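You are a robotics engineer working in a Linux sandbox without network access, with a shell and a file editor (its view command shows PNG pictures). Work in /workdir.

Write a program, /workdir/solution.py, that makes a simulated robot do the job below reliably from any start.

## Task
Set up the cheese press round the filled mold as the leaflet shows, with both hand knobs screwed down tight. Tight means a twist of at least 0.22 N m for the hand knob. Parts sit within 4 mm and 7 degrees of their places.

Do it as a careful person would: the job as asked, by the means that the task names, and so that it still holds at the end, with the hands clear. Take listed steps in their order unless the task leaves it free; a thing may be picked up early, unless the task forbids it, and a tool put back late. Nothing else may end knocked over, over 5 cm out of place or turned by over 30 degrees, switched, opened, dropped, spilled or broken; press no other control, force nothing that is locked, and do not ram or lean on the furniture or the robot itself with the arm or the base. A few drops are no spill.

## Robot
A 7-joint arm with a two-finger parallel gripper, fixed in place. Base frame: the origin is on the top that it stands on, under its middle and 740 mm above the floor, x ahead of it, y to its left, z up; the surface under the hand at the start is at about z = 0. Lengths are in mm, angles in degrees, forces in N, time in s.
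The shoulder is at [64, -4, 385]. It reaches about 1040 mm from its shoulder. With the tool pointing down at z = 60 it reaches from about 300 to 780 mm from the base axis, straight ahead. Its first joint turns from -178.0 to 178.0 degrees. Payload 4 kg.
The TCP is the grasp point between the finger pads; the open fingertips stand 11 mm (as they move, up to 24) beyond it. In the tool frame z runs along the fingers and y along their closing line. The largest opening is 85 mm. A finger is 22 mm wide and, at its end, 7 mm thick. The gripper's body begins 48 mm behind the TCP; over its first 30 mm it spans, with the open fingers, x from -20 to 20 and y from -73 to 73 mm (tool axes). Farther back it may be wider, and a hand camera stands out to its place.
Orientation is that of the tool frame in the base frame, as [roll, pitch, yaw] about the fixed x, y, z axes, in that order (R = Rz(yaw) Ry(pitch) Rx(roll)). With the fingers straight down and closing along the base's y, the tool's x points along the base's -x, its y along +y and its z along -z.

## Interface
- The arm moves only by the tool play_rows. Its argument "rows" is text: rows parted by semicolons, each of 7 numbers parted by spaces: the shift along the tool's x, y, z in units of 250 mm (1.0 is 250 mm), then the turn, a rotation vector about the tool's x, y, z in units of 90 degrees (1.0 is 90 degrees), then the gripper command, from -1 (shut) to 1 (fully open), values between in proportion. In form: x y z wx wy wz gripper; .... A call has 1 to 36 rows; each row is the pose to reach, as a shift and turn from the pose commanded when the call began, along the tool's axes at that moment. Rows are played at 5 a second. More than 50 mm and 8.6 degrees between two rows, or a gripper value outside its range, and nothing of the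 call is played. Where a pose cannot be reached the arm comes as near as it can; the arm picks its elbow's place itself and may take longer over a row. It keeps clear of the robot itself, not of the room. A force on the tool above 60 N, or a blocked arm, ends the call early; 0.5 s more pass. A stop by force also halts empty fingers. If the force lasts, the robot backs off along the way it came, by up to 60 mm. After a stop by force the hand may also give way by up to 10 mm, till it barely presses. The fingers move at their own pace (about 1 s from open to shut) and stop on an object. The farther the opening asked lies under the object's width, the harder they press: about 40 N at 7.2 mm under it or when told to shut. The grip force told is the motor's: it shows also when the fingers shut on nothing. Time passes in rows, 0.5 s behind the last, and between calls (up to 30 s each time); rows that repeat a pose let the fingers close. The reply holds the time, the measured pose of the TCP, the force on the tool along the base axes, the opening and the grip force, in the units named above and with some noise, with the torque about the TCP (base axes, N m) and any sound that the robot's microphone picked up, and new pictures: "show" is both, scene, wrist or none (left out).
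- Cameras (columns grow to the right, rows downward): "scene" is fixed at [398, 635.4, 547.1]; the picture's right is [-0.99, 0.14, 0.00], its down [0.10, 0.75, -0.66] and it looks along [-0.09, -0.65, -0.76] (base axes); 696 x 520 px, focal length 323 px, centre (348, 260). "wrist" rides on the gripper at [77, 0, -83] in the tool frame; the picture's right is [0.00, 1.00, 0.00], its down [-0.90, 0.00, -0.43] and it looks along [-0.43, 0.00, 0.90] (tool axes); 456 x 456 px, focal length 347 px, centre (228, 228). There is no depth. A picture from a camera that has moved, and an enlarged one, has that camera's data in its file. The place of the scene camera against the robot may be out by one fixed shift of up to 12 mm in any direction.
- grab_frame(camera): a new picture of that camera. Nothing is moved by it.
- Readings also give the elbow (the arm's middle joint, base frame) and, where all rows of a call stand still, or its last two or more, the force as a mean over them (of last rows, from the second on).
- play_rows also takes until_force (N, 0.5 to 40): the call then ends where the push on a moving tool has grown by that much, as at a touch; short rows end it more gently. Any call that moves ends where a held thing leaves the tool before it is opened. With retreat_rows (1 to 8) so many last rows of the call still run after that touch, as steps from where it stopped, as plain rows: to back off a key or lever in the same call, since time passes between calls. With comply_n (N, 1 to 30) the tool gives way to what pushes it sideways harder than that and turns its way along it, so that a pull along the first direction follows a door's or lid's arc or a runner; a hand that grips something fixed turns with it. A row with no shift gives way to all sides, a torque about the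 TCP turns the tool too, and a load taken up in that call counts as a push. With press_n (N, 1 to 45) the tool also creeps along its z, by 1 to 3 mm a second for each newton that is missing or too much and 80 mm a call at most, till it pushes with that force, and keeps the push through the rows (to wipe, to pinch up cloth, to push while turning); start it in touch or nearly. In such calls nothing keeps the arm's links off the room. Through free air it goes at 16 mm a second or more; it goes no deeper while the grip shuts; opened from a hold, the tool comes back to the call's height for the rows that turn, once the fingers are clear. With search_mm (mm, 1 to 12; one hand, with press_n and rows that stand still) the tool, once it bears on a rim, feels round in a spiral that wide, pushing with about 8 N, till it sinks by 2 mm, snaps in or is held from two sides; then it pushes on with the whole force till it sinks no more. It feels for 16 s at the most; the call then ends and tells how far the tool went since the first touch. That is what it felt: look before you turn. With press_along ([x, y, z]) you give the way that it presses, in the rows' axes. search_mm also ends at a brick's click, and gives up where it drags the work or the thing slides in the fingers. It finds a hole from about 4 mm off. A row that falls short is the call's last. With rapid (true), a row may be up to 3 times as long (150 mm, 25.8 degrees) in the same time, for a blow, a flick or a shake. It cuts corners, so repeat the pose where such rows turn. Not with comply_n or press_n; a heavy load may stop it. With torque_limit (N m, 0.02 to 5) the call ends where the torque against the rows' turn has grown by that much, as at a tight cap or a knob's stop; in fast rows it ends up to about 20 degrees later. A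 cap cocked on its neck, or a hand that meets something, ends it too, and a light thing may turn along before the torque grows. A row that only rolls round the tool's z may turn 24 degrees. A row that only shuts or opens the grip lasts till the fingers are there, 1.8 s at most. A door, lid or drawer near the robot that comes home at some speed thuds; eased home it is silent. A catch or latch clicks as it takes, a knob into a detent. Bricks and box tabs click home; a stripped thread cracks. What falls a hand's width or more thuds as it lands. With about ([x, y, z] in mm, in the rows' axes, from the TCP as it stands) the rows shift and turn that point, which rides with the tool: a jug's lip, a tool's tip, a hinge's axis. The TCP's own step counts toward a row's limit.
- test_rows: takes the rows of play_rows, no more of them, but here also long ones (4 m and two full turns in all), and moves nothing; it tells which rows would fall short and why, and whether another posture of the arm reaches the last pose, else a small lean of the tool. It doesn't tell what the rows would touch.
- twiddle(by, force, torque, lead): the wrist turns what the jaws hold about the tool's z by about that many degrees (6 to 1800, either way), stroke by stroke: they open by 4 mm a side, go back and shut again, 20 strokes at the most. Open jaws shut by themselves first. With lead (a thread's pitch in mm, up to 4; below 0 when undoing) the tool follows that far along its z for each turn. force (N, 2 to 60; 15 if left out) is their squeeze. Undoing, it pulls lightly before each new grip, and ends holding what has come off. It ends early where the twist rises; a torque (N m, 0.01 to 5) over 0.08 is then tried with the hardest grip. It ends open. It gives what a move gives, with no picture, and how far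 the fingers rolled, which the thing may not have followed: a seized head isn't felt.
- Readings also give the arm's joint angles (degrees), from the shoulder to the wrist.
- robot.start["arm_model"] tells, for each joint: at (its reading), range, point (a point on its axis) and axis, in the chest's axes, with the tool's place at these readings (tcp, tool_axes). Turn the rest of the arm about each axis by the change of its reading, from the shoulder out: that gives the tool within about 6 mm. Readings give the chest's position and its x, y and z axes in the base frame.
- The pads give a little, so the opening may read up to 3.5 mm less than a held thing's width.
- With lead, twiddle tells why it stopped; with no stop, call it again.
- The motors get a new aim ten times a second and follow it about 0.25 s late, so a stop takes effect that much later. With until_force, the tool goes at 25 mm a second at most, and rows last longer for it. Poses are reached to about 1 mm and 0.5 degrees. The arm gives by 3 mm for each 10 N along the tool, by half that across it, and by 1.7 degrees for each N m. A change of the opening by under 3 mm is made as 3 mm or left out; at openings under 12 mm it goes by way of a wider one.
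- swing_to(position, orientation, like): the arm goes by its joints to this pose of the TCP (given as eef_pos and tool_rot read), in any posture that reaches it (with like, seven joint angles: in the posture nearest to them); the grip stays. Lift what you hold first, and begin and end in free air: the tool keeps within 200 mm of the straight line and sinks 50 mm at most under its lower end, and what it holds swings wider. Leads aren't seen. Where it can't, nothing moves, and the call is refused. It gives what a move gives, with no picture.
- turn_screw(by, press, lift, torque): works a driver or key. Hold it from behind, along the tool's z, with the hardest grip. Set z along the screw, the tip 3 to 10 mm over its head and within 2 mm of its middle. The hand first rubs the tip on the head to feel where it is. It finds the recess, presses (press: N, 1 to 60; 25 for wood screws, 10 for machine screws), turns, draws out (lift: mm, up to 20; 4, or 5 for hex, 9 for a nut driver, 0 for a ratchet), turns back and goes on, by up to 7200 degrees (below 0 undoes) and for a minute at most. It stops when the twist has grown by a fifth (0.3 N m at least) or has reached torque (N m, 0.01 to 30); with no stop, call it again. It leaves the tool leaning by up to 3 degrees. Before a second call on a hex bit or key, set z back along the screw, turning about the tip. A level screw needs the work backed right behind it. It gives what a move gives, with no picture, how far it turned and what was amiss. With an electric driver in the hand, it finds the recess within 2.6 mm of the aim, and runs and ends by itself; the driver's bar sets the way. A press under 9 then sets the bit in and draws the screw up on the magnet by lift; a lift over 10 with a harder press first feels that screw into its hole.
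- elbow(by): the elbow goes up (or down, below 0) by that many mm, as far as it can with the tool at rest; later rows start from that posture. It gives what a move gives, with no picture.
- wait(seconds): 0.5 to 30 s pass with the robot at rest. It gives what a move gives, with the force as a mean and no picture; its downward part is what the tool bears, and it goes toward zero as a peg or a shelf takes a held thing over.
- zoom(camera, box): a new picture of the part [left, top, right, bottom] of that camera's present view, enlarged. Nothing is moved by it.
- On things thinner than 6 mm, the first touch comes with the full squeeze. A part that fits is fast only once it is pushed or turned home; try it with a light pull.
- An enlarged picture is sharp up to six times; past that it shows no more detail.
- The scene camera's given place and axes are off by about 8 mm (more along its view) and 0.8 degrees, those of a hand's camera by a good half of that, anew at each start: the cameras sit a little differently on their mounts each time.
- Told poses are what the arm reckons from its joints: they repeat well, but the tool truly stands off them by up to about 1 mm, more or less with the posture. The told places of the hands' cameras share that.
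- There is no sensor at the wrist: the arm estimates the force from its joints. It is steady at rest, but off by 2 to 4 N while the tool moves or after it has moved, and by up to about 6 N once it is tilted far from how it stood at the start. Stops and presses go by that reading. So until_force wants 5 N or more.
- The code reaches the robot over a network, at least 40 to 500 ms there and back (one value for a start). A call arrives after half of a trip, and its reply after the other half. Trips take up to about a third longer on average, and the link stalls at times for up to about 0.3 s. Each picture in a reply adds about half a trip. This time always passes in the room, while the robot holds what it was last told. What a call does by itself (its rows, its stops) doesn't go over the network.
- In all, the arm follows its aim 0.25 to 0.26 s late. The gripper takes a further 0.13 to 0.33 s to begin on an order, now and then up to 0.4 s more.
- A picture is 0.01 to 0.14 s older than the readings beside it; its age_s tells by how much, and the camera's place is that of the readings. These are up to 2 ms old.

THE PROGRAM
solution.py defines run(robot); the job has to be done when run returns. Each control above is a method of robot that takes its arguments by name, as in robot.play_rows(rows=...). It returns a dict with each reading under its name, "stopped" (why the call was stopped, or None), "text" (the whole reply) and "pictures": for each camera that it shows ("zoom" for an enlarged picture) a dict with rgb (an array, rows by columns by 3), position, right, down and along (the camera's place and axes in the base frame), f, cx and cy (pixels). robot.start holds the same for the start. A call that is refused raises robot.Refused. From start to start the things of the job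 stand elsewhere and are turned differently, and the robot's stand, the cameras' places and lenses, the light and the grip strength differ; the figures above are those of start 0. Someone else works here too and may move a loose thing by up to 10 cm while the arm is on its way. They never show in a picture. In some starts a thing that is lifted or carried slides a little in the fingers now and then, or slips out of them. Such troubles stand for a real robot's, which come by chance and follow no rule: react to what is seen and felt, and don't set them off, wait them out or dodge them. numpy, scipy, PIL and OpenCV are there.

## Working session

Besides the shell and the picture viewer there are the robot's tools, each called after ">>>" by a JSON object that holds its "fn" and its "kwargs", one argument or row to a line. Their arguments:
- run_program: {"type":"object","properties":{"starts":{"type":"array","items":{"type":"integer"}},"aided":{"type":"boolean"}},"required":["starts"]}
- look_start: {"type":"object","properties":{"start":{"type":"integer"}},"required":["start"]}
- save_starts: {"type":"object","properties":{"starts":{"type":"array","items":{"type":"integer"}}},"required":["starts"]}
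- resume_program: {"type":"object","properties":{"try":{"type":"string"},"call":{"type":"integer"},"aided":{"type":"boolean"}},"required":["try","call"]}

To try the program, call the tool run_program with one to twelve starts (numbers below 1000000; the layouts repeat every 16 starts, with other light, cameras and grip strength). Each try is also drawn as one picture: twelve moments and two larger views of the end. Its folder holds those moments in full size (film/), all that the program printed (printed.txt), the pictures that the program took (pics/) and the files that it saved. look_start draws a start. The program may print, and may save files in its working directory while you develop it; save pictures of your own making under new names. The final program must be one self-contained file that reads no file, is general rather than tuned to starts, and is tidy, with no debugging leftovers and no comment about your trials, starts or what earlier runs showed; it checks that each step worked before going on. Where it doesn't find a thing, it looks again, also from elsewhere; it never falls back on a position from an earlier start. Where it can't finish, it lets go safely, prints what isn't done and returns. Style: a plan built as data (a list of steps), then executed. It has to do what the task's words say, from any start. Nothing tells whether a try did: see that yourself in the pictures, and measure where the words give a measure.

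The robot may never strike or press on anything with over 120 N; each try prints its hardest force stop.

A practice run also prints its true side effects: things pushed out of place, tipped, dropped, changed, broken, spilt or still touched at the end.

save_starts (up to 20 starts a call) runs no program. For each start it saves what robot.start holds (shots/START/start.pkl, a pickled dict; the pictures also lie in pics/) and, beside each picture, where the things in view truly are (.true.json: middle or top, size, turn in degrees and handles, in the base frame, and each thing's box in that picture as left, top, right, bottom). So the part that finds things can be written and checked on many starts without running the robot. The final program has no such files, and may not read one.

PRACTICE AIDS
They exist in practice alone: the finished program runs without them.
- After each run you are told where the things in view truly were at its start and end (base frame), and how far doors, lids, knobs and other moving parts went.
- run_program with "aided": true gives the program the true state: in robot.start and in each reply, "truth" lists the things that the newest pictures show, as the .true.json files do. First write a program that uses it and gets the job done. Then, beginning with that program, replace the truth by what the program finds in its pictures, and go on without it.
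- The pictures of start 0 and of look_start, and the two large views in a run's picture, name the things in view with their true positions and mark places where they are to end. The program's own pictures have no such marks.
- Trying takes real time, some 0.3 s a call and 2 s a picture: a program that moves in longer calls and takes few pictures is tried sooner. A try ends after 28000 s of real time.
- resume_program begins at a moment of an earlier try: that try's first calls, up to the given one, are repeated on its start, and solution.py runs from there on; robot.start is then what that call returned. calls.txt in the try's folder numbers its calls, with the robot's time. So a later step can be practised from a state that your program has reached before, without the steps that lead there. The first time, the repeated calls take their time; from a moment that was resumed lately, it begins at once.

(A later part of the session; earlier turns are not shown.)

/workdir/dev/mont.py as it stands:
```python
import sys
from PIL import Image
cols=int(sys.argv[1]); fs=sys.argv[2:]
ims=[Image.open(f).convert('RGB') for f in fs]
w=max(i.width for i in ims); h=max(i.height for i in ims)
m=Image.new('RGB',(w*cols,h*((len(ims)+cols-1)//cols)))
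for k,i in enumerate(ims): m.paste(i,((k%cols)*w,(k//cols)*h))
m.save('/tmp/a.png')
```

>>> {"fn": "run_program", "kwargs": {
  "starts": [112,113,115,117,119,120,121,122,123,124,125,126],
  "aided": true
}}

```text
start 112: the simulator could not run this start; take another

start 113: the program ran to its end; ended at 726 s after 448 calls; force stops 0; side effects: none; picture: runs/024_start113/film.png
truly, at the start (base frame, mm): whey pan middle [169.0, 586.0, 10.0], turned -99.0 degrees; filled cheese mold middle [538.0, 499.0, 39.0], turned 25.0 degrees; follower middle [138.0, 293.0, 19.0], turned -116.0 degrees; pusher block middle [298.0, 47.0, 23.0], turned -134.0 degrees; pressure bar middle [475.0, 172.0, 9.0], turned 76.0 degrees; press spring middle [208.0, 483.0, 17.0], turned -178.0 degrees; thrust collar middle [411.0, -72.0, 6.0], turned -4.0 degrees; press spring middle [504.0, 312.0, 17.0], turned 142.0 degrees; thrust collar middle [353.0, 172.0, 6.0], turned 82.0 degrees; hand knob middle [388.0, 621.0, 12.0], turned -1.0 degrees; hand knob middle [304.0, 740.0, 12.0], turned -78.0 degrees; cheese press base middle [360.0, 428.0, 108.0], turned -90.0 degrees
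truly, at the end (base frame, mm): whey pan middle [360.0, 428.0, 43.0], turned -89.0 degrees; filled cheese mold middle [358.0, 427.0, 76.0], turned 61.0 degrees; follower middle [359.0, 427.0, 106.0], turned -154.0 degrees; pusher block middle [359.0, 428.0, 122.0], turned -27.0 degrees; pressure bar middle [360.0, 427.0, 154.0], turned 90.0 degrees; press spring middle [359.0, 518.0, 180.0], turned 168.0 degrees; thrust collar middle [359.0, 338.0, 202.0], turned 60.0 degrees; press spring middle [358.0, 337.0, 180.0], turned 153.0 degrees; thrust collar middle [359.0, 518.0, 202.0], turned 110.0 degrees; hand knob middle [360.0, 338.0, 225.0], turned -44.0 degrees; hand knob middle [360.0, 518.0, 225.0], turned -121.0 degrees; cheese press base middle [360.0, 428.0, 108.0], turned -90.0 degrees
The cheese press is set up and both hand knobs are tight.

start 115: the program ran to its end; ended at 790 s after 439 calls; force stops 0; side effects: none; picture: runs/024_start115/film.png
truly, at the start (base frame, mm): whey pan middle [229.0, 255.0, 10.0], turned -103.0 degrees; filled cheese mold middle [490.0, 306.0, 39.0], turned 81.0 degrees; follower middle [103.0, -254.0, 19.0], turned -109.0 degrees; pusher block middle [295.0, -182.0, 23.0], turned 127.0 degrees; pressure bar middle [422.0, -319.0, 9.0], turned 65.0 degrees; press spring middle [492.0, -61.0, 17.0], turned -133.0 degrees; thrust collar middle [219.0, -232.0, 6.0], turned 130.0 degrees; press spring middle [554.0, -165.0, 17.0], turned 99.0 degrees; thrust collar middle [276.0, -275.0, 6.0], turned -34.0 degrees; hand knob middle [353.0, 304.0, 12.0], turned -120.0 degrees; hand knob middle [296.0, 417.0, 12.0], turned 84.0 degrees; cheese press base middle [360.0, 28.0, 108.0], turned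 -90.0 degrees
truly, at the end (base frame, mm): whey pan middle [361.0, 28.0, 43.0], turned 89.0 degrees; filled cheese mold middle [361.0, 28.0, 76.0], turned 122.0 degrees; follower middle [361.0, 28.0, 106.0], turned 35.0 degrees; pusher block middle [361.0, 29.0, 122.0], turned -149.0 degrees; pressure bar middle [348.0, 27.0, 178.0], turned -82.0 degrees; press spring middle [492.0, -61.0, 17.0], turned -133.0 degrees; thrust collar middle [219.0, -232.0, 6.0], turned 130.0 degrees; press spring middle [554.0, -165.0, 17.0], turned 99.0 degrees; thrust collar middle [276.0, -275.0, 6.0], turned -34.0 degrees; hand knob middle [353.0, 304.0, 12.0], turned -120.0 degrees; hand knob middle [296.0, 417.0, 12.0], turned 84.0 degrees; cracked globe middle [390.0, 983.0, 40.0], turned -90.0 degrees
Not done: pressure bar over both rods; spring on the first rod; spring on the second rod; thrust collar on the first rod; thrust collar on the second rod; hand knob screwed onto the first rod; hand knob screwed onto the second rod; both hand knobs tight.

start 117: the program ran to its end; ended at 217 s after 133 calls; force stops 0; side effects: none; picture: runs/024_start117/film.png
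truly, at the start (base frame, mm): whey pan middle [214.0, 275.0, 10.0], turned -61.0 degrees; filled cheese mold middle [583.0, 56.0, 39.0], turned 25.0 degrees; follower middle [167.0, -230.0, 19.0], turned 151.0 degrees; pusher block middle [331.0, -197.0, 23.0], turned 64.0 degrees; pressure bar middle [470.0, -304.0, 9.0], turned -92.0 degrees; press spring middle [400.0, -178.0, 17.0], turned -105.0 degrees; thrust collar middle [396.0, -281.0, 6.0], turned 156.0 degrees; press spring middle [329.0, -270.0, 17.0], turned -121.0 degrees; thrust collar middle [529.0, -87.0, 6.0], turned 42.0 degrees; hand knob middle [351.0, 434.0, 12.0], turned 168.0 degrees; hand knob middle [440.0, 407.0, 12.0], turned -150.0 degrees; cheese press base middle [360.0, 28.0, 108.0], turned -90.0 degrees
truly, at the end (base frame, mm): whey pan middle [187.0, 302.0, 10.0], turned 155.0 degrees; filled cheese mold middle [583.0, 56.0, 39.0], turned 25.0 degrees; follower middle [167.0, -230.0, 19.0], turned 151.0 degrees; pusher block middle [331.0, -197.0, 23.0], turned 64.0 degrees; pressure bar middle [470.0, -304.0, 9.0], turned -92.0 degrees; press spring middle [400.0, -178.0, 17.0], turned -105.0 degrees; thrust collar middle [396.0, -281.0, 6.0], turned 156.0 degrees; press spring middle [329.0, -270.0, 17.0], turned -121.0 degrees; thrust collar middle [529.0, -87.0, 6.0], turned 42.0 degrees; hand knob middle [351.0, 434.0, 12.0], turned 168.0 degrees; hand knob middle [440.0, 407.0, 12.0], turned -150.0 degrees; cheese press base middle [360.0, 28.0, 108.0], turned -90.0 degrees
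Not done: whey pan between the pins; filled mold in the pan; follower on the curd; pusher block on the follower; pressure bar over both rods; spring on the first rod; spring on the second rod; thrust collar on the first rod; thrust collar on the second rod; hand knob screwed onto the first rod; hand knob screwed onto the second rod; both hand knobs tight.

start 119: the program ran to its end; ended at 561 s after 306 calls; force stops 0; side effects: none; picture: runs/024_start119/film.png
truly, at the start (base frame, mm): whey pan middle [127.0, 385.0, 10.0], turned -143.0 degrees; filled cheese mold middle [338.0, 446.0, 39.0], turned -137.0 degrees; follower middle [368.0, -225.0, 19.0], turned 175.0 degrees; pusher block middle [714.0, -204.0, 23.0], turned -123.0 degrees; pressure bar middle [684.0, -20.0, 9.0], turned 177.0 degrees; press spring middle [563.0, 231.0, 17.0], turned -145.0 degrees; thrust collar middle [567.0, -95.0, 6.0], turned -136.0 degrees; press spring middle [561.0, 26.0, 17.0], turned -62.0 degrees; thrust collar middle [780.0, -125.0, 6.0], turned -78.0 degrees; hand knob middle [346.0, 295.0, 12.0], turned -130.0 degrees; hand knob middle [459.0, 305.0, 12.0], turned -151.0 degrees; cheese press base middle [412.0, 98.0, 108.0], turned -45.0 degrees
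truly, at the end (base frame, mm): whey pan middle [412.0, 98.0, 43.0], turned 77.0 degrees; filled cheese mold middle [411.0, 97.0, 76.0], turned 126.0 degrees; follower middle [411.0, 97.0, 106.0], turned -132.0 degrees; pusher block middle [411.0, 97.0, 122.0], turned -108.0 degrees; pressure bar middle [412.0, 98.0, 154.0], turned 135.0 degrees; press spring middle [449.0, 200.0, 17.0], turned -143.0 degrees; thrust collar middle [567.0, -95.0, 6.0], turned -136.0 degrees; press spring middle [347.0, 161.0, 180.0], turned 166.0 degrees; thrust collar middle [780.0, -125.0, 6.0], turned -78.0 degrees; hand knob middle [346.0, 295.0, 12.0], turned -130.0 degrees; hand knob middle [459.0, 305.0, 12.0], turned -151.0 degrees; cheese press base middle [412.0, 98.0, 108.0], turned -45.0 degrees; cheese press leaflet middle [853.0, 114.0, 133.0], turned -45.0 degrees
Not done: spring on the second rod; thrust collar on the first rod; thrust collar on the second rod; hand knob screwed onto the first rod; hand knob screwed onto the second rod; both hand knobs tight.

start 120: the program ran to its end; ended at 3014 s after 4915 calls; force stops 0; side effects: none; picture: runs/024_start120/film.png
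truly, at the start (base frame, mm): whey pan middle [169.0, 229.0, 10.0], turned 118.0 degrees; filled cheese mold middle [447.0, 294.0, 39.0], turned 76.0 degrees; follower middle [547.0, -123.0, 19.0], turned -174.0 degrees; pusher block middle [532.0, 116.0, 23.0], turned 58.0 degrees; pressure bar middle [715.0, -78.0, 9.0], turned 110.0 degrees; press spring middle [409.0, -155.0, 17.0], turned 98.0 degrees; thrust collar middle [382.0, -265.0, 6.0], turned -131.0 degrees; press spring middle [278.0, -70.0, 17.0], turned 162.0 degrees; thrust collar middle [486.0, -327.0, 6.0], turned -104.0 degrees; hand knob middle [59.0, 310.0, 12.0], turned 37.0 degrees; hand knob middle [244.0, 378.0, 12.0], turned 35.0 degrees; cheese press base middle [376.0, 62.0, 108.0], turned -45.0 degrees; cheese press leaflet middle [810.0, 76.0, 133.0], turned -45.0 degrees
truly, at the end (base frame, mm): whey pan middle [378.0, 61.0, 43.0], turned 13.0 degrees; filled cheese mold middle [379.0, 60.0, 76.0], turned 0.0 degrees; follower middle [547.0, -123.0, 19.0], turned -174.0 degrees; pusher block middle [532.0, 116.0, 23.0], turned 58.0 degrees; pressure bar middle [715.0, -78.0, 9.0], turned 110.0 degrees; press spring middle [409.0, -155.0, 17.0], turned 98.0 degrees; thrust collar middle [382.0, -265.0, 6.0], turned -131.0 degrees; press spring middle [278.0, -70.0, 17.0], turned 162.0 degrees; thrust collar middle [486.0, -327.0, 6.0], turned -104.0 degrees; hand knob middle [59.0, 310.0, 12.0], turned 37.0 degrees; hand knob middle [244.0, 378.0, 12.0], turned 35.0 degrees
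Not done: filled mold in the pan; follower on the curd; pusher block on the follower; pressure bar over both rods; spring on the first rod; spring on the second rod; thrust collar on the first rod; thrust collar on the second rod; hand knob screwed onto the first rod; hand knob screwed onto the second rod; both hand knobs tight.

start 121: the program ran to its end; ended at 1188 s after 614 calls; force stops 0; side effects: none; picture: runs/024_start121/film.png
truly, at the start (base frame, mm): whey pan middle [166.0, 364.0, 10.0], turned -22.0 degrees; filled cheese mold middle [351.0, 519.0, 39.0], turned 164.0 degrees; follower middle [360.0, -128.0, 19.0], turned -164.0 degrees; pusher block middle [220.0, 14.0, 23.0], turned -14.0 degrees; pressure bar middle [699.0, -53.0, 9.0], turned 153.0 degrees; press spring middle [499.0, -81.0, 17.0], turned -98.0 degrees; thrust collar middle [565.0, 147.0, 6.0], turned -27.0 degrees; press spring middle [491.0, 279.0, 17.0], turned 175.0 degrees; thrust collar middle [592.0, -151.0, 6.0], turned 123.0 degrees; hand knob middle [-65.0, 401.0, 12.0], turned -49.0 degrees; hand knob middle [437.0, 309.0, 12.0], turned 130.0 degrees; cheese press leaflet middle [765.0, 205.0, 133.0], turned -46.0 degrees; cheese press base middle [341.0, 168.0, 108.0], turned -45.0 degrees
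truly, at the end (base frame, mm): whey pan middle [340.0, 169.0, 43.0], turned -169.0 degrees; filled cheese mold middle [341.0, 169.0, 76.0], turned 66.0 degrees; follower middle [342.0, 168.0, 106.0], turned -127.0 degrees; pusher block middle [342.0, 168.0, 122.0], turned 136.0 degrees; pressure bar middle [342.0, 168.0, 154.0], turned 135.0 degrees; press spring middle [404.0, 105.0, 180.0], turned 141.0 degrees; thrust collar middle [277.0, 232.0, 202.0], turned 0.0 degrees; press spring middle [278.0, 230.0, 180.0], turned -145.0 degrees; thrust collar middle [405.0, 104.0, 203.0], turned -121.0 degrees; hand knob middle [404.0, 105.0, 225.0], turned 148.0 degrees; hand knob middle [277.0, 232.0, 225.0], turned 108.0 degrees; cheese press base middle [341.0, 168.0, 108.0], turned -45.0 degrees
The cheese press is set up and both hand knobs are tight.

start 122: the program ran to its end; ended at 498 s after 283 calls; force stops 0; side effects: none; picture: runs/024_start122/film.png
truly, at the start (base frame, mm): whey pan middle [172.0, -306.0, 10.0], turned 14.0 degrees; filled cheese mold middle [576.0, -181.0, 39.0], turned 167.0 degrees; follower middle [197.0, -473.0, 19.0], turned -13.0 degrees; pusher block middle [167.0, -661.0, 23.0], turned 10.0 degrees; pressure bar middle [407.0, -607.0, 9.0], turned -53.0 degrees; press spring middle [420.0, -421.0, 17.0], turned 133.0 degrees; thrust collar middle [310.0, -429.0, 6.0], turned -91.0 degrees; press spring middle [431.0, -463.0, 17.0], turned -158.0 degrees; thrust collar middle [290.0, -513.0, 6.0], turned -60.0 degrees; hand knob middle [311.0, -53.0, 12.0], turned 19.0 degrees; hand knob middle [315.0, 181.0, 12.0], turned 47.0 degrees; cheese press base middle [360.0, -222.0, 108.0],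 turned -90.0 degrees; cheese press leaflet middle [656.0, -512.0, 133.0], turned -95.0 degrees
truly, at the end (base frame, mm): whey pan middle [360.0, -222.0, 43.0], turned -34.0 degrees; filled cheese mold middle [360.0, -222.0, 76.0], turned 107.0 degrees; follower middle [360.0, -221.0, 106.0], turned 29.0 degrees; pusher block middle [360.0, -221.0, 122.0], turned 78.0 degrees; pressure bar middle [361.0, -222.0, 154.0], turned -90.0 degrees; thrust collar middle [336.0, -415.0, 6.0], turned -126.0 degrees; press spring middle [360.0, -132.0, 180.0], turned -143.0 degrees; thrust collar middle [292.0, -418.0, 6.0], turned -81.0 degrees; hand knob middle [311.0, -53.0, 12.0], turned 19.0 degrees; hand knob middle [315.0, 181.0, 12.0], turned 47.0 degrees
Not done: spring on the second rod; thrust collar on the first rod; thrust collar on the second rod; hand knob screwed onto the first rod; hand knob screwed onto the second rod; both hand knobs tight.

start 123: the simulator could not run this start; take another

start 124: the program ran to its end; ended at 1760 s after 769 calls; force stops 0; side effects: none; picture: runs/024_start124/film.png
truly, at the start (base frame, mm): whey pan middle [55.0, 340.0, 10.0], turned -78.0 degrees; filled cheese mold middle [315.0, 444.0, 39.0], turned -34.0 degrees; follower middle [508.0, 83.0, 19.0], turned 106.0 degrees; pusher block middle [393.0, -8.0, 23.0], turned -149.0 degrees; pressure bar middle [681.0, -95.0, 9.0], turned 153.0 degrees; press spring middle [666.0, 47.0, 17.0], turned 68.0 degrees; thrust collar middle [502.0, -49.0, 6.0], turned -120.0 degrees; press spring middle [581.0, 181.0, 17.0], turned 42.0 degrees; thrust collar middle [347.0, -169.0, 6.0], turned 130.0 degrees; hand knob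 middle [-43.0, 456.0, 12.0], turned 77.0 degrees; hand knob middle [160.0, 528.0, 12.0], turned 139.0 degrees; cheese press base middle [305.0, 204.0, 108.0], turned -45.0 degrees; cheese press leaflet middle [741.0, 217.0, 133.0], turned -45.0 degrees
truly, at the end (base frame, mm): whey pan middle [304.0, 204.0, 43.0], turned 134.0 degrees; filled cheese mold middle [304.0, 205.0, 76.0], turned -127.0 degrees; follower middle [304.0, 205.0, 106.0], turned 121.0 degrees; pusher block middle [304.0, 204.0, 122.0], turned 142.0 degrees; pressure bar middle [306.0, 203.0, 154.0], turned 136.0 degrees; press spring middle [370.0, 140.0, 180.0], turned 29.0 degrees; thrust collar middle [242.0, 267.0, 202.0], turned -49.0 degrees; press spring middle [242.0, 266.0, 180.0], turned 68.0 degrees; thrust collar middle [369.0, 140.0, 202.0], turned -165.0 degrees; hand knob middle [369.0, 140.0, 225.0], turned 92.0 degrees; hand knob middle [242.0, 267.0, 225.0], turned -101.0 degrees; cheese press base middle [305.0, 204.0, 108.0], turned -45.0 degrees
The cheese press is set up and both hand knobs are tight.

start 125: the simulator could not run this start; take another

start 126: the program ran to its end; ended at 956 s after 503 calls; force stops 0; side effects: none; picture: runs/024_start126/film.png
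truly, at the start (base frame, mm): whey pan middle [227.0, 532.0, 10.0], turned 52.0 degrees; filled cheese mold middle [396.0, 507.0, 39.0], turned 13.0 degrees; follower middle [470.0, 91.0, 19.0], turned -122.0 degrees; pusher block middle [731.0, 239.0, 23.0], turned -135.0 degrees; pressure bar middle [621.0, 442.0, 9.0], turned -178.0 degrees; press spring middle [578.0, 310.0, 17.0], turned -21.0 degrees; thrust collar middle [659.0, 98.0, 6.0], turned 92.0 degrees; press spring middle [841.0, 264.0, 17.0], turned 172.0 degrees; thrust collar middle [687.0, 49.0, 6.0], turned 75.0 degrees; hand knob middle [22.0, 234.0, 12.0], turned -151.0 degrees; hand knob middle [60.0, 380.0, 12.0], turned 55.0 degrees; cheese press base middle [422.0, 310.0, 108.0], turned 0.0 degrees
truly, at the end (base frame, mm): whey pan middle [422.0, 308.0, 43.0], turned 1.0 degrees; filled cheese mold middle [421.0, 308.0, 76.0], turned -40.0 degrees; follower middle [421.0, 309.0, 106.0], turned -92.0 degrees; pusher block middle [421.0, 310.0, 122.0], turned -120.0 degrees; pressure bar middle [422.0, 310.0, 154.0], turned 180.0 degrees; press spring middle [512.0, 311.0, 180.0], turned -44.0 degrees; thrust collar middle [512.0, 310.0, 202.0], turned 46.0 degrees; press spring middle [332.0, 310.0, 180.0], turned -159.0 degrees; thrust collar middle [332.0, 310.0, 202.0], turned 118.0 degrees; hand knob middle [512.0, 309.0, 225.0], turned 18.0 degrees; hand knob middle [332.0, 310.0, 225.0], turned -20.0 degrees; cheese press base middle [422.0, 310.0, 108.0], turned 0.0 degrees
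The cheese press is set up and both hand knobs are tight.
```

```bash
cd /workdir/dev; ls ../runs | grep ^024; tail -5 ../solution.py | cut -c1-120; for s in 112 123 125; do ls ../runs/024_start$s 2>/dev/null | head -3; done; sed -i "s/^for d in sorted(glob.glob('\/workdir\/runs\/%03d_\*'%int(sys.argv\[1\]))):/import os\nfor d in [d for d in sorted(glob.glob('\/workdir\/runs\/%03d_*'%int(sys.argv[1]))) if os.path.exists(d+'\/rec.pkl')]:/" t_drop.py; python3 t_drop.py 24 | cut -c1-200
```

```text
024_start112
024_start113
024_start115
024_start117
024_start119
024_start120
024_start121
024_start122
024_start123
024_start124
024_start125
024_start126
    if step.action == 'tighten': return True
    return _co2(self, step)
Worker.carry_out = _co3
_screw = Worker.screw
Worker.screw = lambda self, knob, d: _screw(self, knob, min(d, 1.0))
calls.log
notes.log
pics
calls.log
notes.log
pics
calls.log
notes.log
pics
== 24_start113
 p26 pusher block from z28 -> ([371, -59, 23], 0) GF | the way was cut short
 p31 pusher block from z60 -> ([223, -126, 25], 90) GF | the way was cut short | GT
 p61 thrust collar from z25 -> ([102, -12, 253], 0) GT
== 24_start115
 p11 whey pan from z26 -> ([-1, 1, 99], 1) GT
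 p19 filled mold from z178 -> ([-3, 6, 79], 5) is not where it wasx3 | GT
 p56 follower from z241 -> ([155, -35, 36], 28) is not between the finx2 | GT
 p81 pressure bar from z238 -> ([-1, -11, 177], 10) is not where it wasx4 | found no grip on | GF | the fingers did not sh | GF | the fingers did not sh | GF | the fingers did not sh
== 24_start117
 p10 whey pan from z224 -> ([-275, -172, 10], 180) is not between the finx9
== 24_start119
 p31 spring from z158 -> ([-45, 99, 15], 0) GT | the way was cut short
 p36 spring from z229 -> ([48, 145, 7], 90) GF | the way was cut short
 p41 spring from z70 -> ([-17, 133, 7], 90) GF | GT
== 24_start120
 p20 filled mold from z83 -> ([4, 0, 76], 0) no filled mold was fou | the way was cut short | found no way therex4 | the way was cut short | found no way therex4 | no filled mold was fou | the way was
== 24_start121
 p11 whey pan from z24 -> ([-262, 9, 10], 0) GT | the way was cut short
 p15 whey pan from z150 -> ([-1, -1, 99], 13) GT
 p31 pusher block from z39 -> ([233, -194, 23], 0) GT | the way was cut short
 p36 pusher block from z196 -> ([173, -143, 25], 90) GF | GT
 p54 spring from z237 -> ([367, 75, 9], 90) GT
 p65 spring from z60 -> ([409, 115, 9], 90) GF | GT
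 p83 thrust collar from z157 -> ([222, -23, 6], 180) GT
 p92 hand knob from z49 -> ([-313, -61, 12], 180) GFx2 | GT | the way was cut short
 p107 hand knob from z240 -> ([-171, 46, 12], 180) GT
 p117 hand knob from z50 -> ([-209, 98, 12], 180) GF | the way was cut short
 p122 hand knob from z52 -> ([-240, 180, 15], 36) GF | GT
== 24_start122
 p25 pusher block from z60 -> ([148, -214, 25], 90) GF | GT
 p39 pressure bar from z61 -> ([303, -76, 9], 0) GT | the way was cut short
 p42 pressure bar from z227 -> ([303, -76, 9], 0) GT
 p49 spring from z243 -> ([-99, 51, 42], 90) GT
== 24_start124
 p22 follower from z194 -> ([195, 55, 19], 0) GT | the way was cut short
 p27 follower from z175 -> ([0, 1, 163], 0) GT | the way was cut short
 p32 follower from z180 -> ([0, 1, 163], 0) GT
 p41 pusher block from z240 -> ([169, -107, 25], 90) GF | the way was cut short
 p46 pusher block from z84 -> ([174, -108, 25], 90) GF | GT
 p64 spring from z125 -> ([-13, 109, 9], 90) GT | the way was cut short
 p69 spring from z61 -> ([149, 167, 17], 0) GT
 p90 spring from z63 -> ([5, 184, 17], 0) GT | did not come up
 p95 spring from z26 -> ([17, 208, 9], 90) GF | did not come up
 p100 spring from z34 -> ([12, 207, 9], 90) GF | the way was cut short
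 p105 spring from z48 -> ([0, 281, 9], 90) GF | GT
 p123 thrust collar from z71 -> ([217, -111, 5], 0) GT
 p132 hand knob from z148 -> ([-243, 70, 11], 180) GFx2 | GT
 p152 hand knob from z241 -> ([-97, 175, 11], 180) GF | the way was cut short
 p157 hand knob from z54 -> ([-151, 220, 11], 180) GFx2 | GT
== 24_start126
 p25 pusher block from z62 -> ([309, -67, 22], 0) GT
 p48 spring from z24 -> ([178, -110, 7], 90) is not between the fin | is not where it was | GF | GT | did not come up
 p64 spring from z25 -> ([81, -6, 264], 180) GT
 p73 thrust collar from z193 -> ([93, -221, 4], 0) GT
 p91 hand knob from z41 -> ([-331, 24, 10], 180) GF | the way was cut short
 p96 hand knob from z57 -> ([-333, 41, 10], 180) GFx2 | GT
```

```bash
cd /workdir/runs; for s in 112 123 125; do echo "== $s"; tail -4 024_start$s/notes.log | cut -c1-170; tail -1 024_start$s/calls.log | cut -c1-250; ls 024_start$s | grep -v "^v\|^state" | tr '\n' ' '; done; for s in 119 122; do echo "== $s"; grep -v "calib\|elbow" 024_start$s/notes.log | tail -32 | cut -c1-150; done
```

```text
== 112
[157 c96 p25] rests [(0, 0, 115, 0.74), (0, 0, 115, 0.74), (0, 0, 92, 0.33), (0, 0, 92, 0.33), (0, 0, 89, 0.23)]
[162 c99 p26] measured follower 1.0 [0. 0. 0.]
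[167 c102 p27] before closing True 0.83 0.97 [-0.83  0.   -0.91]
[169 c103 p27] gripped follower 22.0 True 0.0
107 grab_frame {'camera': 'wrist'} None None None None None None None None ['taken']
calls.log notes.log pics printed.txt solution.py == 123
[150 c99 p24] measured follower 1.0 [-0.5  -0.45 -0.26]
[155 c102 p25] before closing True 0.81 1.0 [0.1  0.39 0.11]
[157 c103 p25] gripped follower 21.6 False 0.0
[162 c107 p26] in hand follower 0.94 [-0.03  0.1   0.  ] [0.02 0.22 0.  ]
110 play_rows {'rows': 2} 168.3 [409.8, 20.4, 39.6] [-179.9, 4.3, 0.0] [-0.3, -0.5, 1.7] [0.12, -0.08, -0.08] 35.6 0.0 [-2.2, 50.0, -7.0, 120.5, 20.2, 14.9, -22.3] ['mean force: [-0.28, -0.51, 1.74]']
calls.log notes.log pics printed.txt solution.py == 125
[179 c94 p27] rests [(0, 1, 0, 0.28), (0, 1, 0, 0.26), (0, 0, 49, 0.25), (0, 0, 37, 0.2), (0, 0, 35, 0.19)]
[179 c94 p27] SETBACK the filled mold is not where it was
[189 c101 p29] rests [(0, 0, 36, 0.69), (0, 0, 33, 0.66), (0, 0, 31, 0.56), (0, 0, 37, 0.55), (0, 0, 33, 0.47)]
[189 c101 p29] rests [(0, 0, 36, 0.69), (0, 0, 33, 0.66), (0, 0, 31, 0.56), (0, 0, 37, 0.55), (0, 0, 33, 0.47)]
104 grab_frame {'camera': 'wrist'} None None None None None None None None ['taken']
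calls.log notes.log pics printed.txt solution.py == 119
[369 c214 p51] before closing True 0.71 1.0 [1.07 0.01 0.14]
[371 c215 p51] gripped spring 17.5 True 0.0
[378 c219 p52] in hand spring 0.59 [ 0.01  0.   -4.2 ] [ 0. -0.  0.]
[378 c219 p52] press 0.82 [-0.82 -0.14  0.02] [ 0.    0.   -0.01]
[383 c223 p52] lined up [-0.44  0.33 -0.53] [-0.2  0.9 -0.3]
[387 c224 p52] lowered 163.87 [-0.54  0.13] [0.1 0.3 0.7]
[391 c227 p53] press 0.87 [0.3  0.68 0.02] [ 0.    0.   -0.01]
[391 c227 p53] placed 0.69 0.8 [-1.83 -1.13 -0.06] [-0.62 -0.8  -0.06] 0.08
[391 c227 p53] STEP spring on the second rod
[402 c233 p55] rests [(0, 0, 5, 0.51), (90, 0, 0, 0.48), (90, 0, 25, 0.46), (0, 1, 0, 0.46), (90, 0, 30, 0.44)]
[402 c233 p55] SETBACK found no way there
[420 c241 p57] rests [(0, 0, 30, 0.48), (0, 1, 0, 0.47), (90, 0, 22, 0.46), (0, 1, 0, 0.46), (90, 0, 0, 0.44)]
[420 c241 p57] SETBACK found no way there
[435 c248 p59] rests [(0, 1, 0, 0.48), (0, 1, 0, 0.48), (90, 0, 17, 0.47), (90, 0, 0, 0.44), (90, 0, 28, 0.43)]
[435 c248 p59] SETBACK found no way there
[450 c255 p61] rests [(0, 0, 14, 0.47), (90, 0, 26, 0.46), (90, 0, 0, 0.46), (90, 0, 8, 0.45), (0, 1, 0, 0.45)]
[450 c255 p61] SETBACK found no way there
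[466 c262 p63] rests [(90, 0, 20, 0.49), (0, 0, 20, 0.43), (0, 0, 20, 0.43), (0, 1, 0, 0.39), (0, 1, 0, 0.39)]
[466 c262 p63] SETBACK found no way there
[481 c269 p65] rests [(0, 1, 0, 0.53), (0, 1, 0, 0.53), (0, 0, 31, 0.47), (90, 0, 0, 0.37), (90, 0, 31, 0.33)]
[481 c269 p65] SETBACK found no way there
[498 c276 p67] rests [(90, 0, 15, 0.48), (0, 1, 0, 0.44), (90, 0, 0, 0.43), (0, 1, 0, 0.43), (90, 0, 29, 0.37)]
[498 c276 p67] SETBACK found no way there
[513 c283 p69] rests [(0, 1, 0, 0.5), (0, 1, 0, 0.49), (90, 0, 12, 0.44), (0, 0, 16, 0.43), (90, 0, 0, 0.43)]
[513 c283 p69] SETBACK found no way there
[529 c290 p71] rests [(90, 0, 22, 0.42), (0, 1, 0, 0.4), (0, 1, 0, 0.4), (0, 0, 28, 0.38), (90, 0, 0, 0.37)]
[529 c290 p71] SETBACK the spring is not where it was
[543 c297 p73] rests [(90, 0, 30, 0.48), (90, 0, 30, 0.37), (90, 0, 33, 0.37), (90, 0, 0, 0.34), (90, 0, 0, 0.33)]
[548 c300 p74] measured spring 1.0 [0. 0. 0.]
[554 c303 p75] before closing True 0.05 0.05 [-0.1   0.01  0.02]
[556 c304 p75] SETBACK the spring is not between the fingers
[561 c306 p75] cpu 85.92
== 122
[358 c202 p47] STEP spring on the first rod
[363 c205 p48] measured spring 1.0 [ 0.96 -1.6   0.  ]
[369 c208 p49] before closing True 0.44 0.94 [-0.27  0.17  0.01]
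[371 c209 p49] gripped spring 17.8 True 0.0
[379 c212 p49]    ! ['heard: thud']
[383 c214 p49] SETBACK the way was cut short
[385 c215 p49] LOST spring [ 356.4  -135.59  243.37]
[393 c222 p51] rests [(90, 0, 30, 0.05), (0, 0, 30, 0.01), (90, 0, 162, 0.0)]
[410 c231 p54] rests [(0, 1, 0, 0.9), (0, 1, 0, 0.9), (90, 0, 0, 0.33), (90, 0, 0, 0.32)]
[415 c234 p55] measured spring 1.0 [-0.36 -0.07  0.25]
[421 c237 p56] before closing True 0.64 1.0 [ 0.1  -0.04 -0.39]
[423 c238 p56] gripped spring 17.8 True 0.0
[431 c242 p57] in hand spring 0.74 [-0.   0.  -0.7] [ 0. -0. -0.]
[431 c242 p57] press 0.89 [0.27 0.06 0.03] [ 0.    0.   -0.01]
[437 c246 p57] lined up [ 0.11  0.31 -0.81] [ 1.5 -0.7 -0.2]
[442 c247 p57] lowered 163.69 [-0.09 -0.09] [ 1.3 -0.4  0.1]
[446 c250 p58] press 0.88 [0.2  0.11 0.04] [ 0.    0.   -0.02]
[446 c250 p58] placed 0.7 0.84 [-1.06  0.56 -0.05] [-0.94  0.51 -0.05] 0.06
[446 c250 p58] STEP spring on the second rod
[452 c256 p60] rests [(90, 0, 30, 0.04), (90, 0, 30, 0.03), (0, 0, 30, 0.02)]
[458 c259 p61] rests [(0, 0, 30, 0.27), (90, 0, 30, 0.21), (90, 0, 30, 0.17)]
[464 c262 p62] SETBACK found no way there
[468 c264 p62] SETBACK found no way there
[471 c266 p62] SETBACK found no way there
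[474 c268 p62] SETBACK found no way there
[477 c270 p62] SETBACK found no way there
[480 c272 p62] SETBACK found no way there
[483 c274 p62] SETBACK found no way there
[486 c276 p62] SETBACK found no way there
[489 c278 p62] SETBACK found no way there
[492 c280 p62] SETBACK found no way there
[498 c283 p62] cpu 75.4
```

```bash
cd /workdir/runs; d=024_start119; python3 ../dev/mont.py 4 $d/v054.jpg $d/v055.jpg $d/v058.jpg $d/v059.jpg 024_start122/v059.jpg 024_start122/v060.jpg 024_start122/v061.jpg 024_start122/v062.jpg; python3 - <<'EOF'
import pickle,numpy as np
np.set_printoptions(precision=0,suppress=True)
for d,ns in (('024_start119',(53,54,56,58)),('024_start122',(58,59,61,62))):
    R={x['n']:x for x in pickle.load(open(d+'/rec.pkl','rb'))}
    for n in ns:
        x=R[n]; B=np.linalg.inv(x['board'])
        print(d,n,x['by'],[(k,(B@p)[:3,3]) for k,p in x['loose'] if k=='spring'],[((B@[*t['centre'],1])[:3],t['tilt']) for t in x['truth'] if 'spring' in t['name']], x['tool'][:3,3])
EOF
grep -A8 "c262 p62" 024_start122/notes.log | head -3 | cut -c1-200; tail -22 024_start122/calls.log | head -6 | cut -c1-260
```

```text
024_start119 53 inspect/add_part [('spring', array([-64.,  82.,   6.]))] [(array([-44.,  99.,  15.]), 0), (array([-90.,  -0., 178.]), 0)] [347. 160. 268.]
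024_start119 54 look_for/examine [('spring', array([-65.,  82.,   6.]))] [(array([-45.,  99.,  15.]), 0), (array([-90.,  -1., 178.]), 0)] [429. 238. 142.]
024_start119 56 look_for/examine [('spring', array([-43.,  99.,   3.]))] [(array([-45.,  99.,  15.]), 0), (array([-90.,  -1., 178.]), 0)] [441. 235. 156.]
024_start119 58 look_for/examine [('spring', array([-45.,  98.,  -2.]))] [(array([-45.,  99.,  15.]), 0), (array([-90.,  -1., 178.]), 0)] [438. 237. 151.]
024_start122 58 inspect/add_part [] [(array([-100.,   51.,   42.]), 90), (array([-90.,   0., 180.]), 0)] [ 359. -131.  271.]
024_start122 59 look_for/search [] [(array([-100.,   51.,   42.]), 90), (array([-90.,   0., 180.]), 0)] [ 418. -170.  286.]
024_start122 61 look_for/search [] [(array([-100.,   51.,   42.]), 90), (array([-90.,   0., 180.]), 0)] [ 376. -221.  314.]
024_start122 62 look_for/search [] [(array([-100.,   51.,   42.]), 90), (array([-90.,   0., 180.]), 0)] [ 150. -260.  392.]
[464 c262 p62] SETBACK found no way there
[468 c264 p62] elbow raised [112.63  68.63  16.06] [112.63  68.63  16.06] [-13.0, -21.6, 38.2, 124.0, 22.0, 60.9, -32.9]
[468 c264 p62] SETBACK found no way there
262 grab_frame {'camera': 'wrist'} None None None None None None None None ['taken']
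263 wait {'seconds': 1.0} 466.7 [149.8, -259.4, 391.9] [-179.9, -14.9, -75.0] [1.3, -0.8, -0.4] [0.25, 0.02, -0.14] 31.4 0.0 [-13.0, -21.6, 38.2, 124.0, 22.0, 60.9, -32.9] ['mean force: [1.33, -0.84, -0.33]']
264 elbow {'by': 16.057341415188603} 467.9 [149.8, -259.4, 391.9] [-179.9, -14.9, -75.0] [1.3, -0.8, -0.4] [0.26, 0.02, -0.12] 31.4 0.1 [-13.0, -21.6, 38.2, 124.0, 22.0, 60.9, -32.9] []
265 wait {'seconds': 1.0} 469.9 [149.7, -259.4, 391.9] [-179.9, -14.9, -75.0] [1.3, -0.8, -0.3] [0.25, 0.02, -0.13] 31.4 0.2 [-13.0, -21.6, 38.2, 124.0, 22.0, 60.9, -32.9] ['mean force: [1.29, -0.83, -0.35]']
266 elbow {'by': 16.047677426891823} 471.0 [149.8, -259.4, 391.9] [-179.9, -14.9, -75.0] [1.3, -0.8, -0.3] [0.25, 0.02, -0.13] 31.4 0.1 [-13.0, -21.6, 38.2, 124.0, 22.0, 60.9, -32.9] []
267 wait {'seconds': 1.0} 472.9 [149.8, -259.4, 391.9] [-179.9, -14.9, -75.0] [1.3, -0.8, -0.4] [0.25, 0.01, -0.13] 31.4 0.0 [-13.0, -21.6, 38.2, 124.0, 22.0, 60.9, -32.9] ['mean force: [1.31, -0.81, -0.33]']
```

View /tmp/a.png

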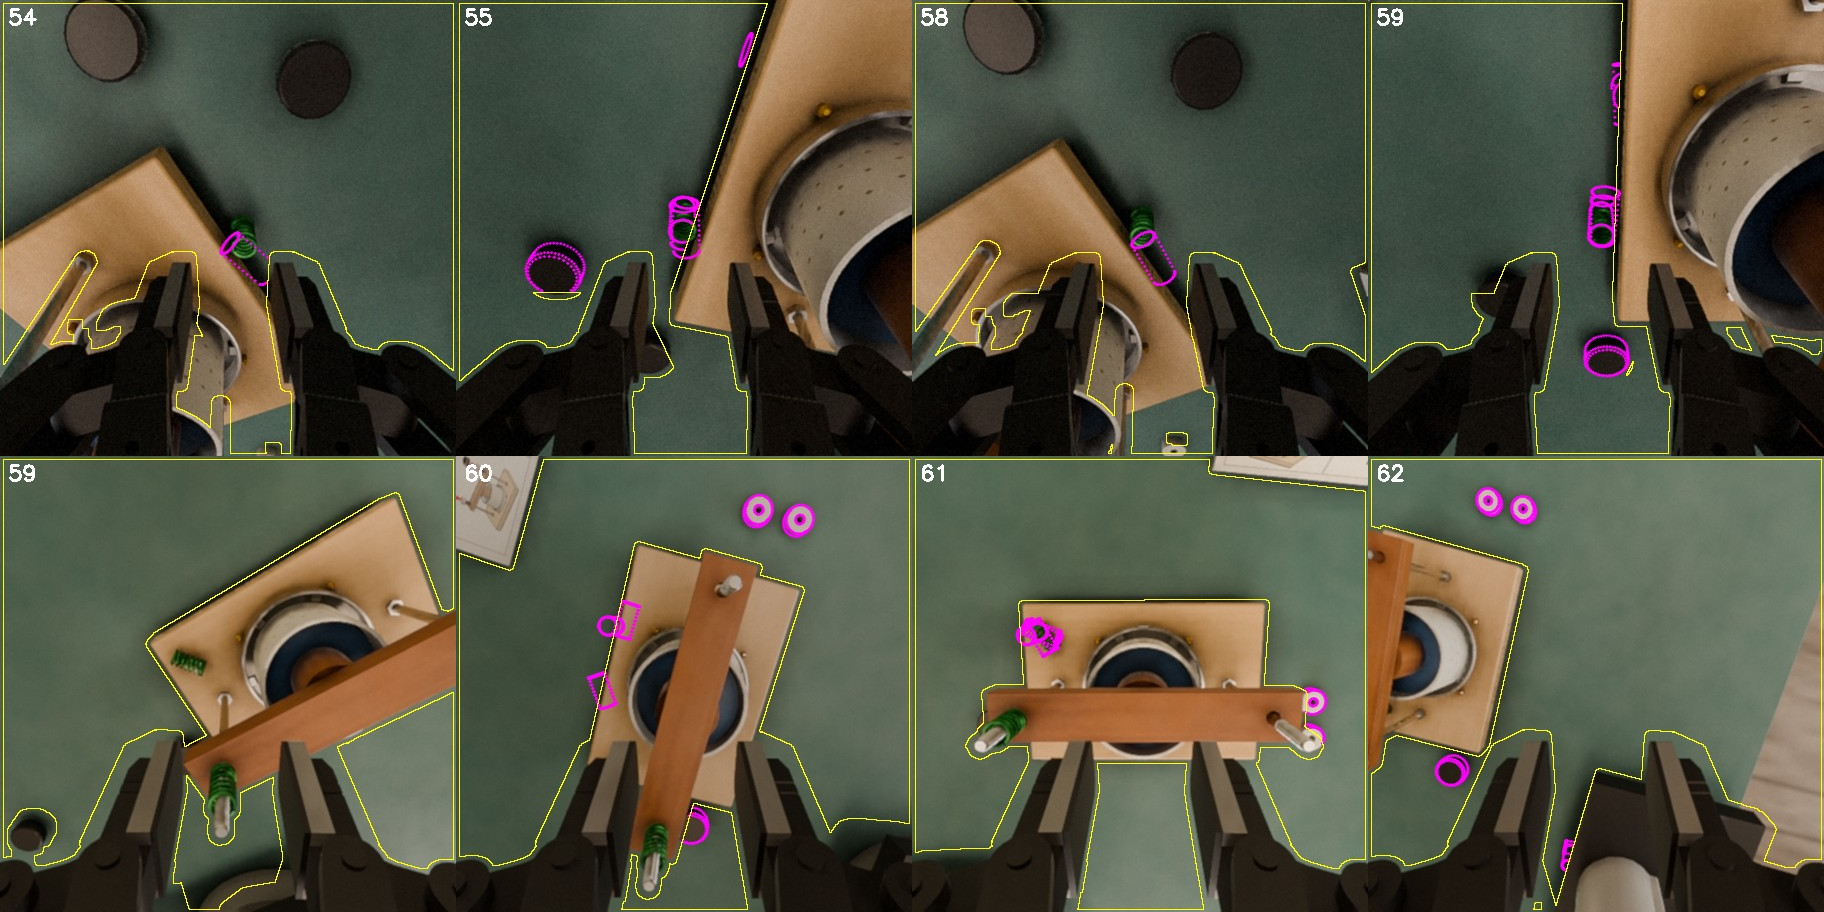

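```bash
cd /workdir/runs; grep -v "calib\|elbow" 024_start120/notes.log | grep -A16 "LOST" | head -22 | cut -c1-150; grep -c test_rows 024_start120/calls.log; grep "test\|!" 024_start120/notes.log | cut -d']' -f2- | sed -E 's/[0-9.]+//g' | sort | uniq -c | sort -rn | head -4 | cut -c1-200; grep -v "calib\|elbow" 024_start115/notes.log | grep -A26 "LOST pressure" | cut -c1-150; d=024_start120; e=024_start115; python3 ../dev/mont.py 4 $d/v021.jpg $d/v022.jpg $d/v024.jpg $d/v025.jpg $e/v082.jpg $e/v083.jpg $(ls $e/v*.jpg | tail -2)
```

```text
[145 c73 p20] LOST filled mold [377.38  62.18  83.13]
[153 c80 p22] rests [(0, 0, 34, 0.29), (0, 0, 34, 0.27), (0, 0, 29, 0.1), (0, 0, 21, 0.08), (0, 0, 1, 0.05)]
[158 c83 p23] rests [(0, 0, 37, 0.4), (0, 0, 34, 0.36), (0, 0, 37, 0.36), (0, 0, 35, 0.34), (0, 0, 34, 0.33)]
[219 c114 p33] rests [(0, 0, 36, 0.4), (0, 0, 37, 0.36), (0, 0, 33, 0.34), (0, 0, 34, 0.3), (0, 0, -1, 0.11)]
[225 c117 p34] rests [(0, 0, 41, 0.39), (0, 0, 33, 0.33), (0, 0, 33, 0.26), (0, 0, 33, 0.24), (0, 0, 33, 0.21)]
[286 c148 p44] rests [(0, 0, 34, 0.27), (0, 0, 51, 0.27), (0, 0, 35, 0.26), (0, 0, 33, 0.23), (0, 0, 31, 0.2)]
[291 c151 p45] rests [(0, 0, 33, 0.3), (0, 0, 32, 0.27), (0, 0, 21, 0.1), (0, 0, 29, 0.09), (0, 0, 1, 0.05)]
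[342 c176 p53] SETBACK no filled mold was found
[353 c183 p55] rests [(0, 0, 33, 0.31), (0, 0, 33, 0.28), (0, 0, 28, 0.09), (0, 0, 20, 0.08), (0, 0, 1, 0.05)]
[359 c186 p56] rests [(0, 0, 36, 0.4), (0, 0, 37, 0.37), (0, 0, 33, 0.34), (0, 0, -1, 0.13), (0, 0, -2, 0.12)]
[372 c193 p58]    test (row 19: the arm would meet the robot's body; short by 8.0 mm and 1.0 degrees; another posture of the arm reaches the last pose
[378 c195 p58]    ! ["out of reach, approached as far as the arm can: row 10 (row 10: the arm would meet the robot's body; short by 11.0 mm and 1.0 de
[378 c195 p58] SETBACK the way was cut short
[384 c199 p59]    test (row 8: joint 1 at its end (1 is at the shoulder); short by 12.0 mm and 1.0 degrees; another posture of the arm reaches the las
[384 c200 p59]    test (row 13: joint 1 at its end (1 is at the shoulder); short by 4.0 mm and 0.0 degrees; another posture of the arm reaches the las
[384 c201 p59]    test (row 17: joint 1 at its end (1 is at the shoulder); short by 20.0 mm and 2.0 degrees; another posture of the arm reaches the la
[384 c202 p59]    test (row 19: joint 1 at its end (1 is at the shoulder); short by 7.0 mm and 1.0 degrees; another posture of the arm reaches the las
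4381
   2005     test (row : the arm would meet the robot's body; short by  mm and  degrees; another posture of the arm reaches the last pose)
    980     test (row : joint  at its end ( is at the shoulder); short by  mm and  degrees; another posture of the arm reaches the last 
    662     test (row : joint  at its end ( is at the shoulder); short by  mm and  degrees; another posture of the arm reaches the last p
    290     test (row : joint ,  at its end ( is at the shoulder); short by  mm and  degrees; another posture of the arm reaches the las
[617 c343 p81] LOST pressure bar [358.47  26.33 238.31]
[627 c350 p83] rests [(0, 0, -2, 0.22), (0, 0, 0, 0.21), (0, 0, -2, 0.19), (0, 0, -1, 0.18), (0, 0, 11, 0.13)]
[633 c353 p84] rests [(0, 0, 29, 0.4), (0, 0, 3, 0.38), (0, 0, -6, 0.22), (0, 0, -4, 0.21), (0, 0, -3, 0.16)]
[651 c362 p87] rests [(0, 0, 66, 0.3), (0, 0, 50, 0.23), (0, 0, 114, 0.23), (0, 0, 102, 0.22), (0, 0, 50, 0.18)]
[651 c362 p87] SETBACK the pressure bar is not where it was
[673 c372 p90] rests [(0, 0, 35, 0.18), (0, 0, 33, 0.15), (0, 0, -1, 0.14), (0, 0, 3, 0.12), (0, 0, 31, 0.12)]
[673 c372 p90] SETBACK the pressure bar is not where it was
[687 c377 p91] measured pressure bar 0.01 [-0.98 47.4   0.05]
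[687 c377 p91] SETBACK the pressure bar is not where it was
[700 c385 p93] rests [(0, 0, 142, 0.56), (0, 0, 87, 0.45), (0, 0, 88, 0.44), (0, 0, 105, 0.38), (0, 0, 0, 0.23)]
[700 c385 p93] rests [(0, 0, 142, 0.56), (0, 0, 87, 0.45), (0, 0, 88, 0.44), (0, 0, 105, 0.38), (0, 0, 0, 0.23)]
[715 c391 p95] rests [(0, 0, 147, 0.4), (0, 0, 146, 0.38), (0, 0, 89, 0.35), (0, 0, 102, 0.34), (0, 0, 102, 0.34)]
[715 c391 p95] SETBACK the pressure bar is not where it was
[726 c395 p96] measured pressure bar 0.52 [102.27  15.37  -0.13]
[729 c398 p97] measured pressure bar 0.57 [19.93  1.88  0.06]
[731 c401 p98] measured pressure bar 0.59 [22.24  0.13 -0.15]
[734 c404 p99] measured pressure bar 0.62 [20.56 -0.15 -0.1 ]
[736 c407 p100] measured pressure bar 0.64 [ 9.88 -0.43  0.06]
[736 c407 p100] SETBACK found no grip on the pressure bar
[741 c411 p101] measured pressure bar 0.66 [-6.87 -0.44 -0.09]
[747 c414 p102] before closing True 0.71 0.68 [-0.43  0.01 -0.14]
[749 c415 p102] gripped pressure bar 0.0 False -0.0
[754 c417 p102] SETBACK the fingers did not shut on the pressure bar
[757 c421 p103] measured pressure bar 0.65 [ 6.82  0.25 -0.01]
[762 c424 p104] before closing True 0.51 0.66 [ 0.1  -0.54 -0.08]
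[765 c425 p104] gripped pressure bar 0.0 False -0.0
[769 c427 p104] SETBACK the fingers did not shut on the pressure bar
```

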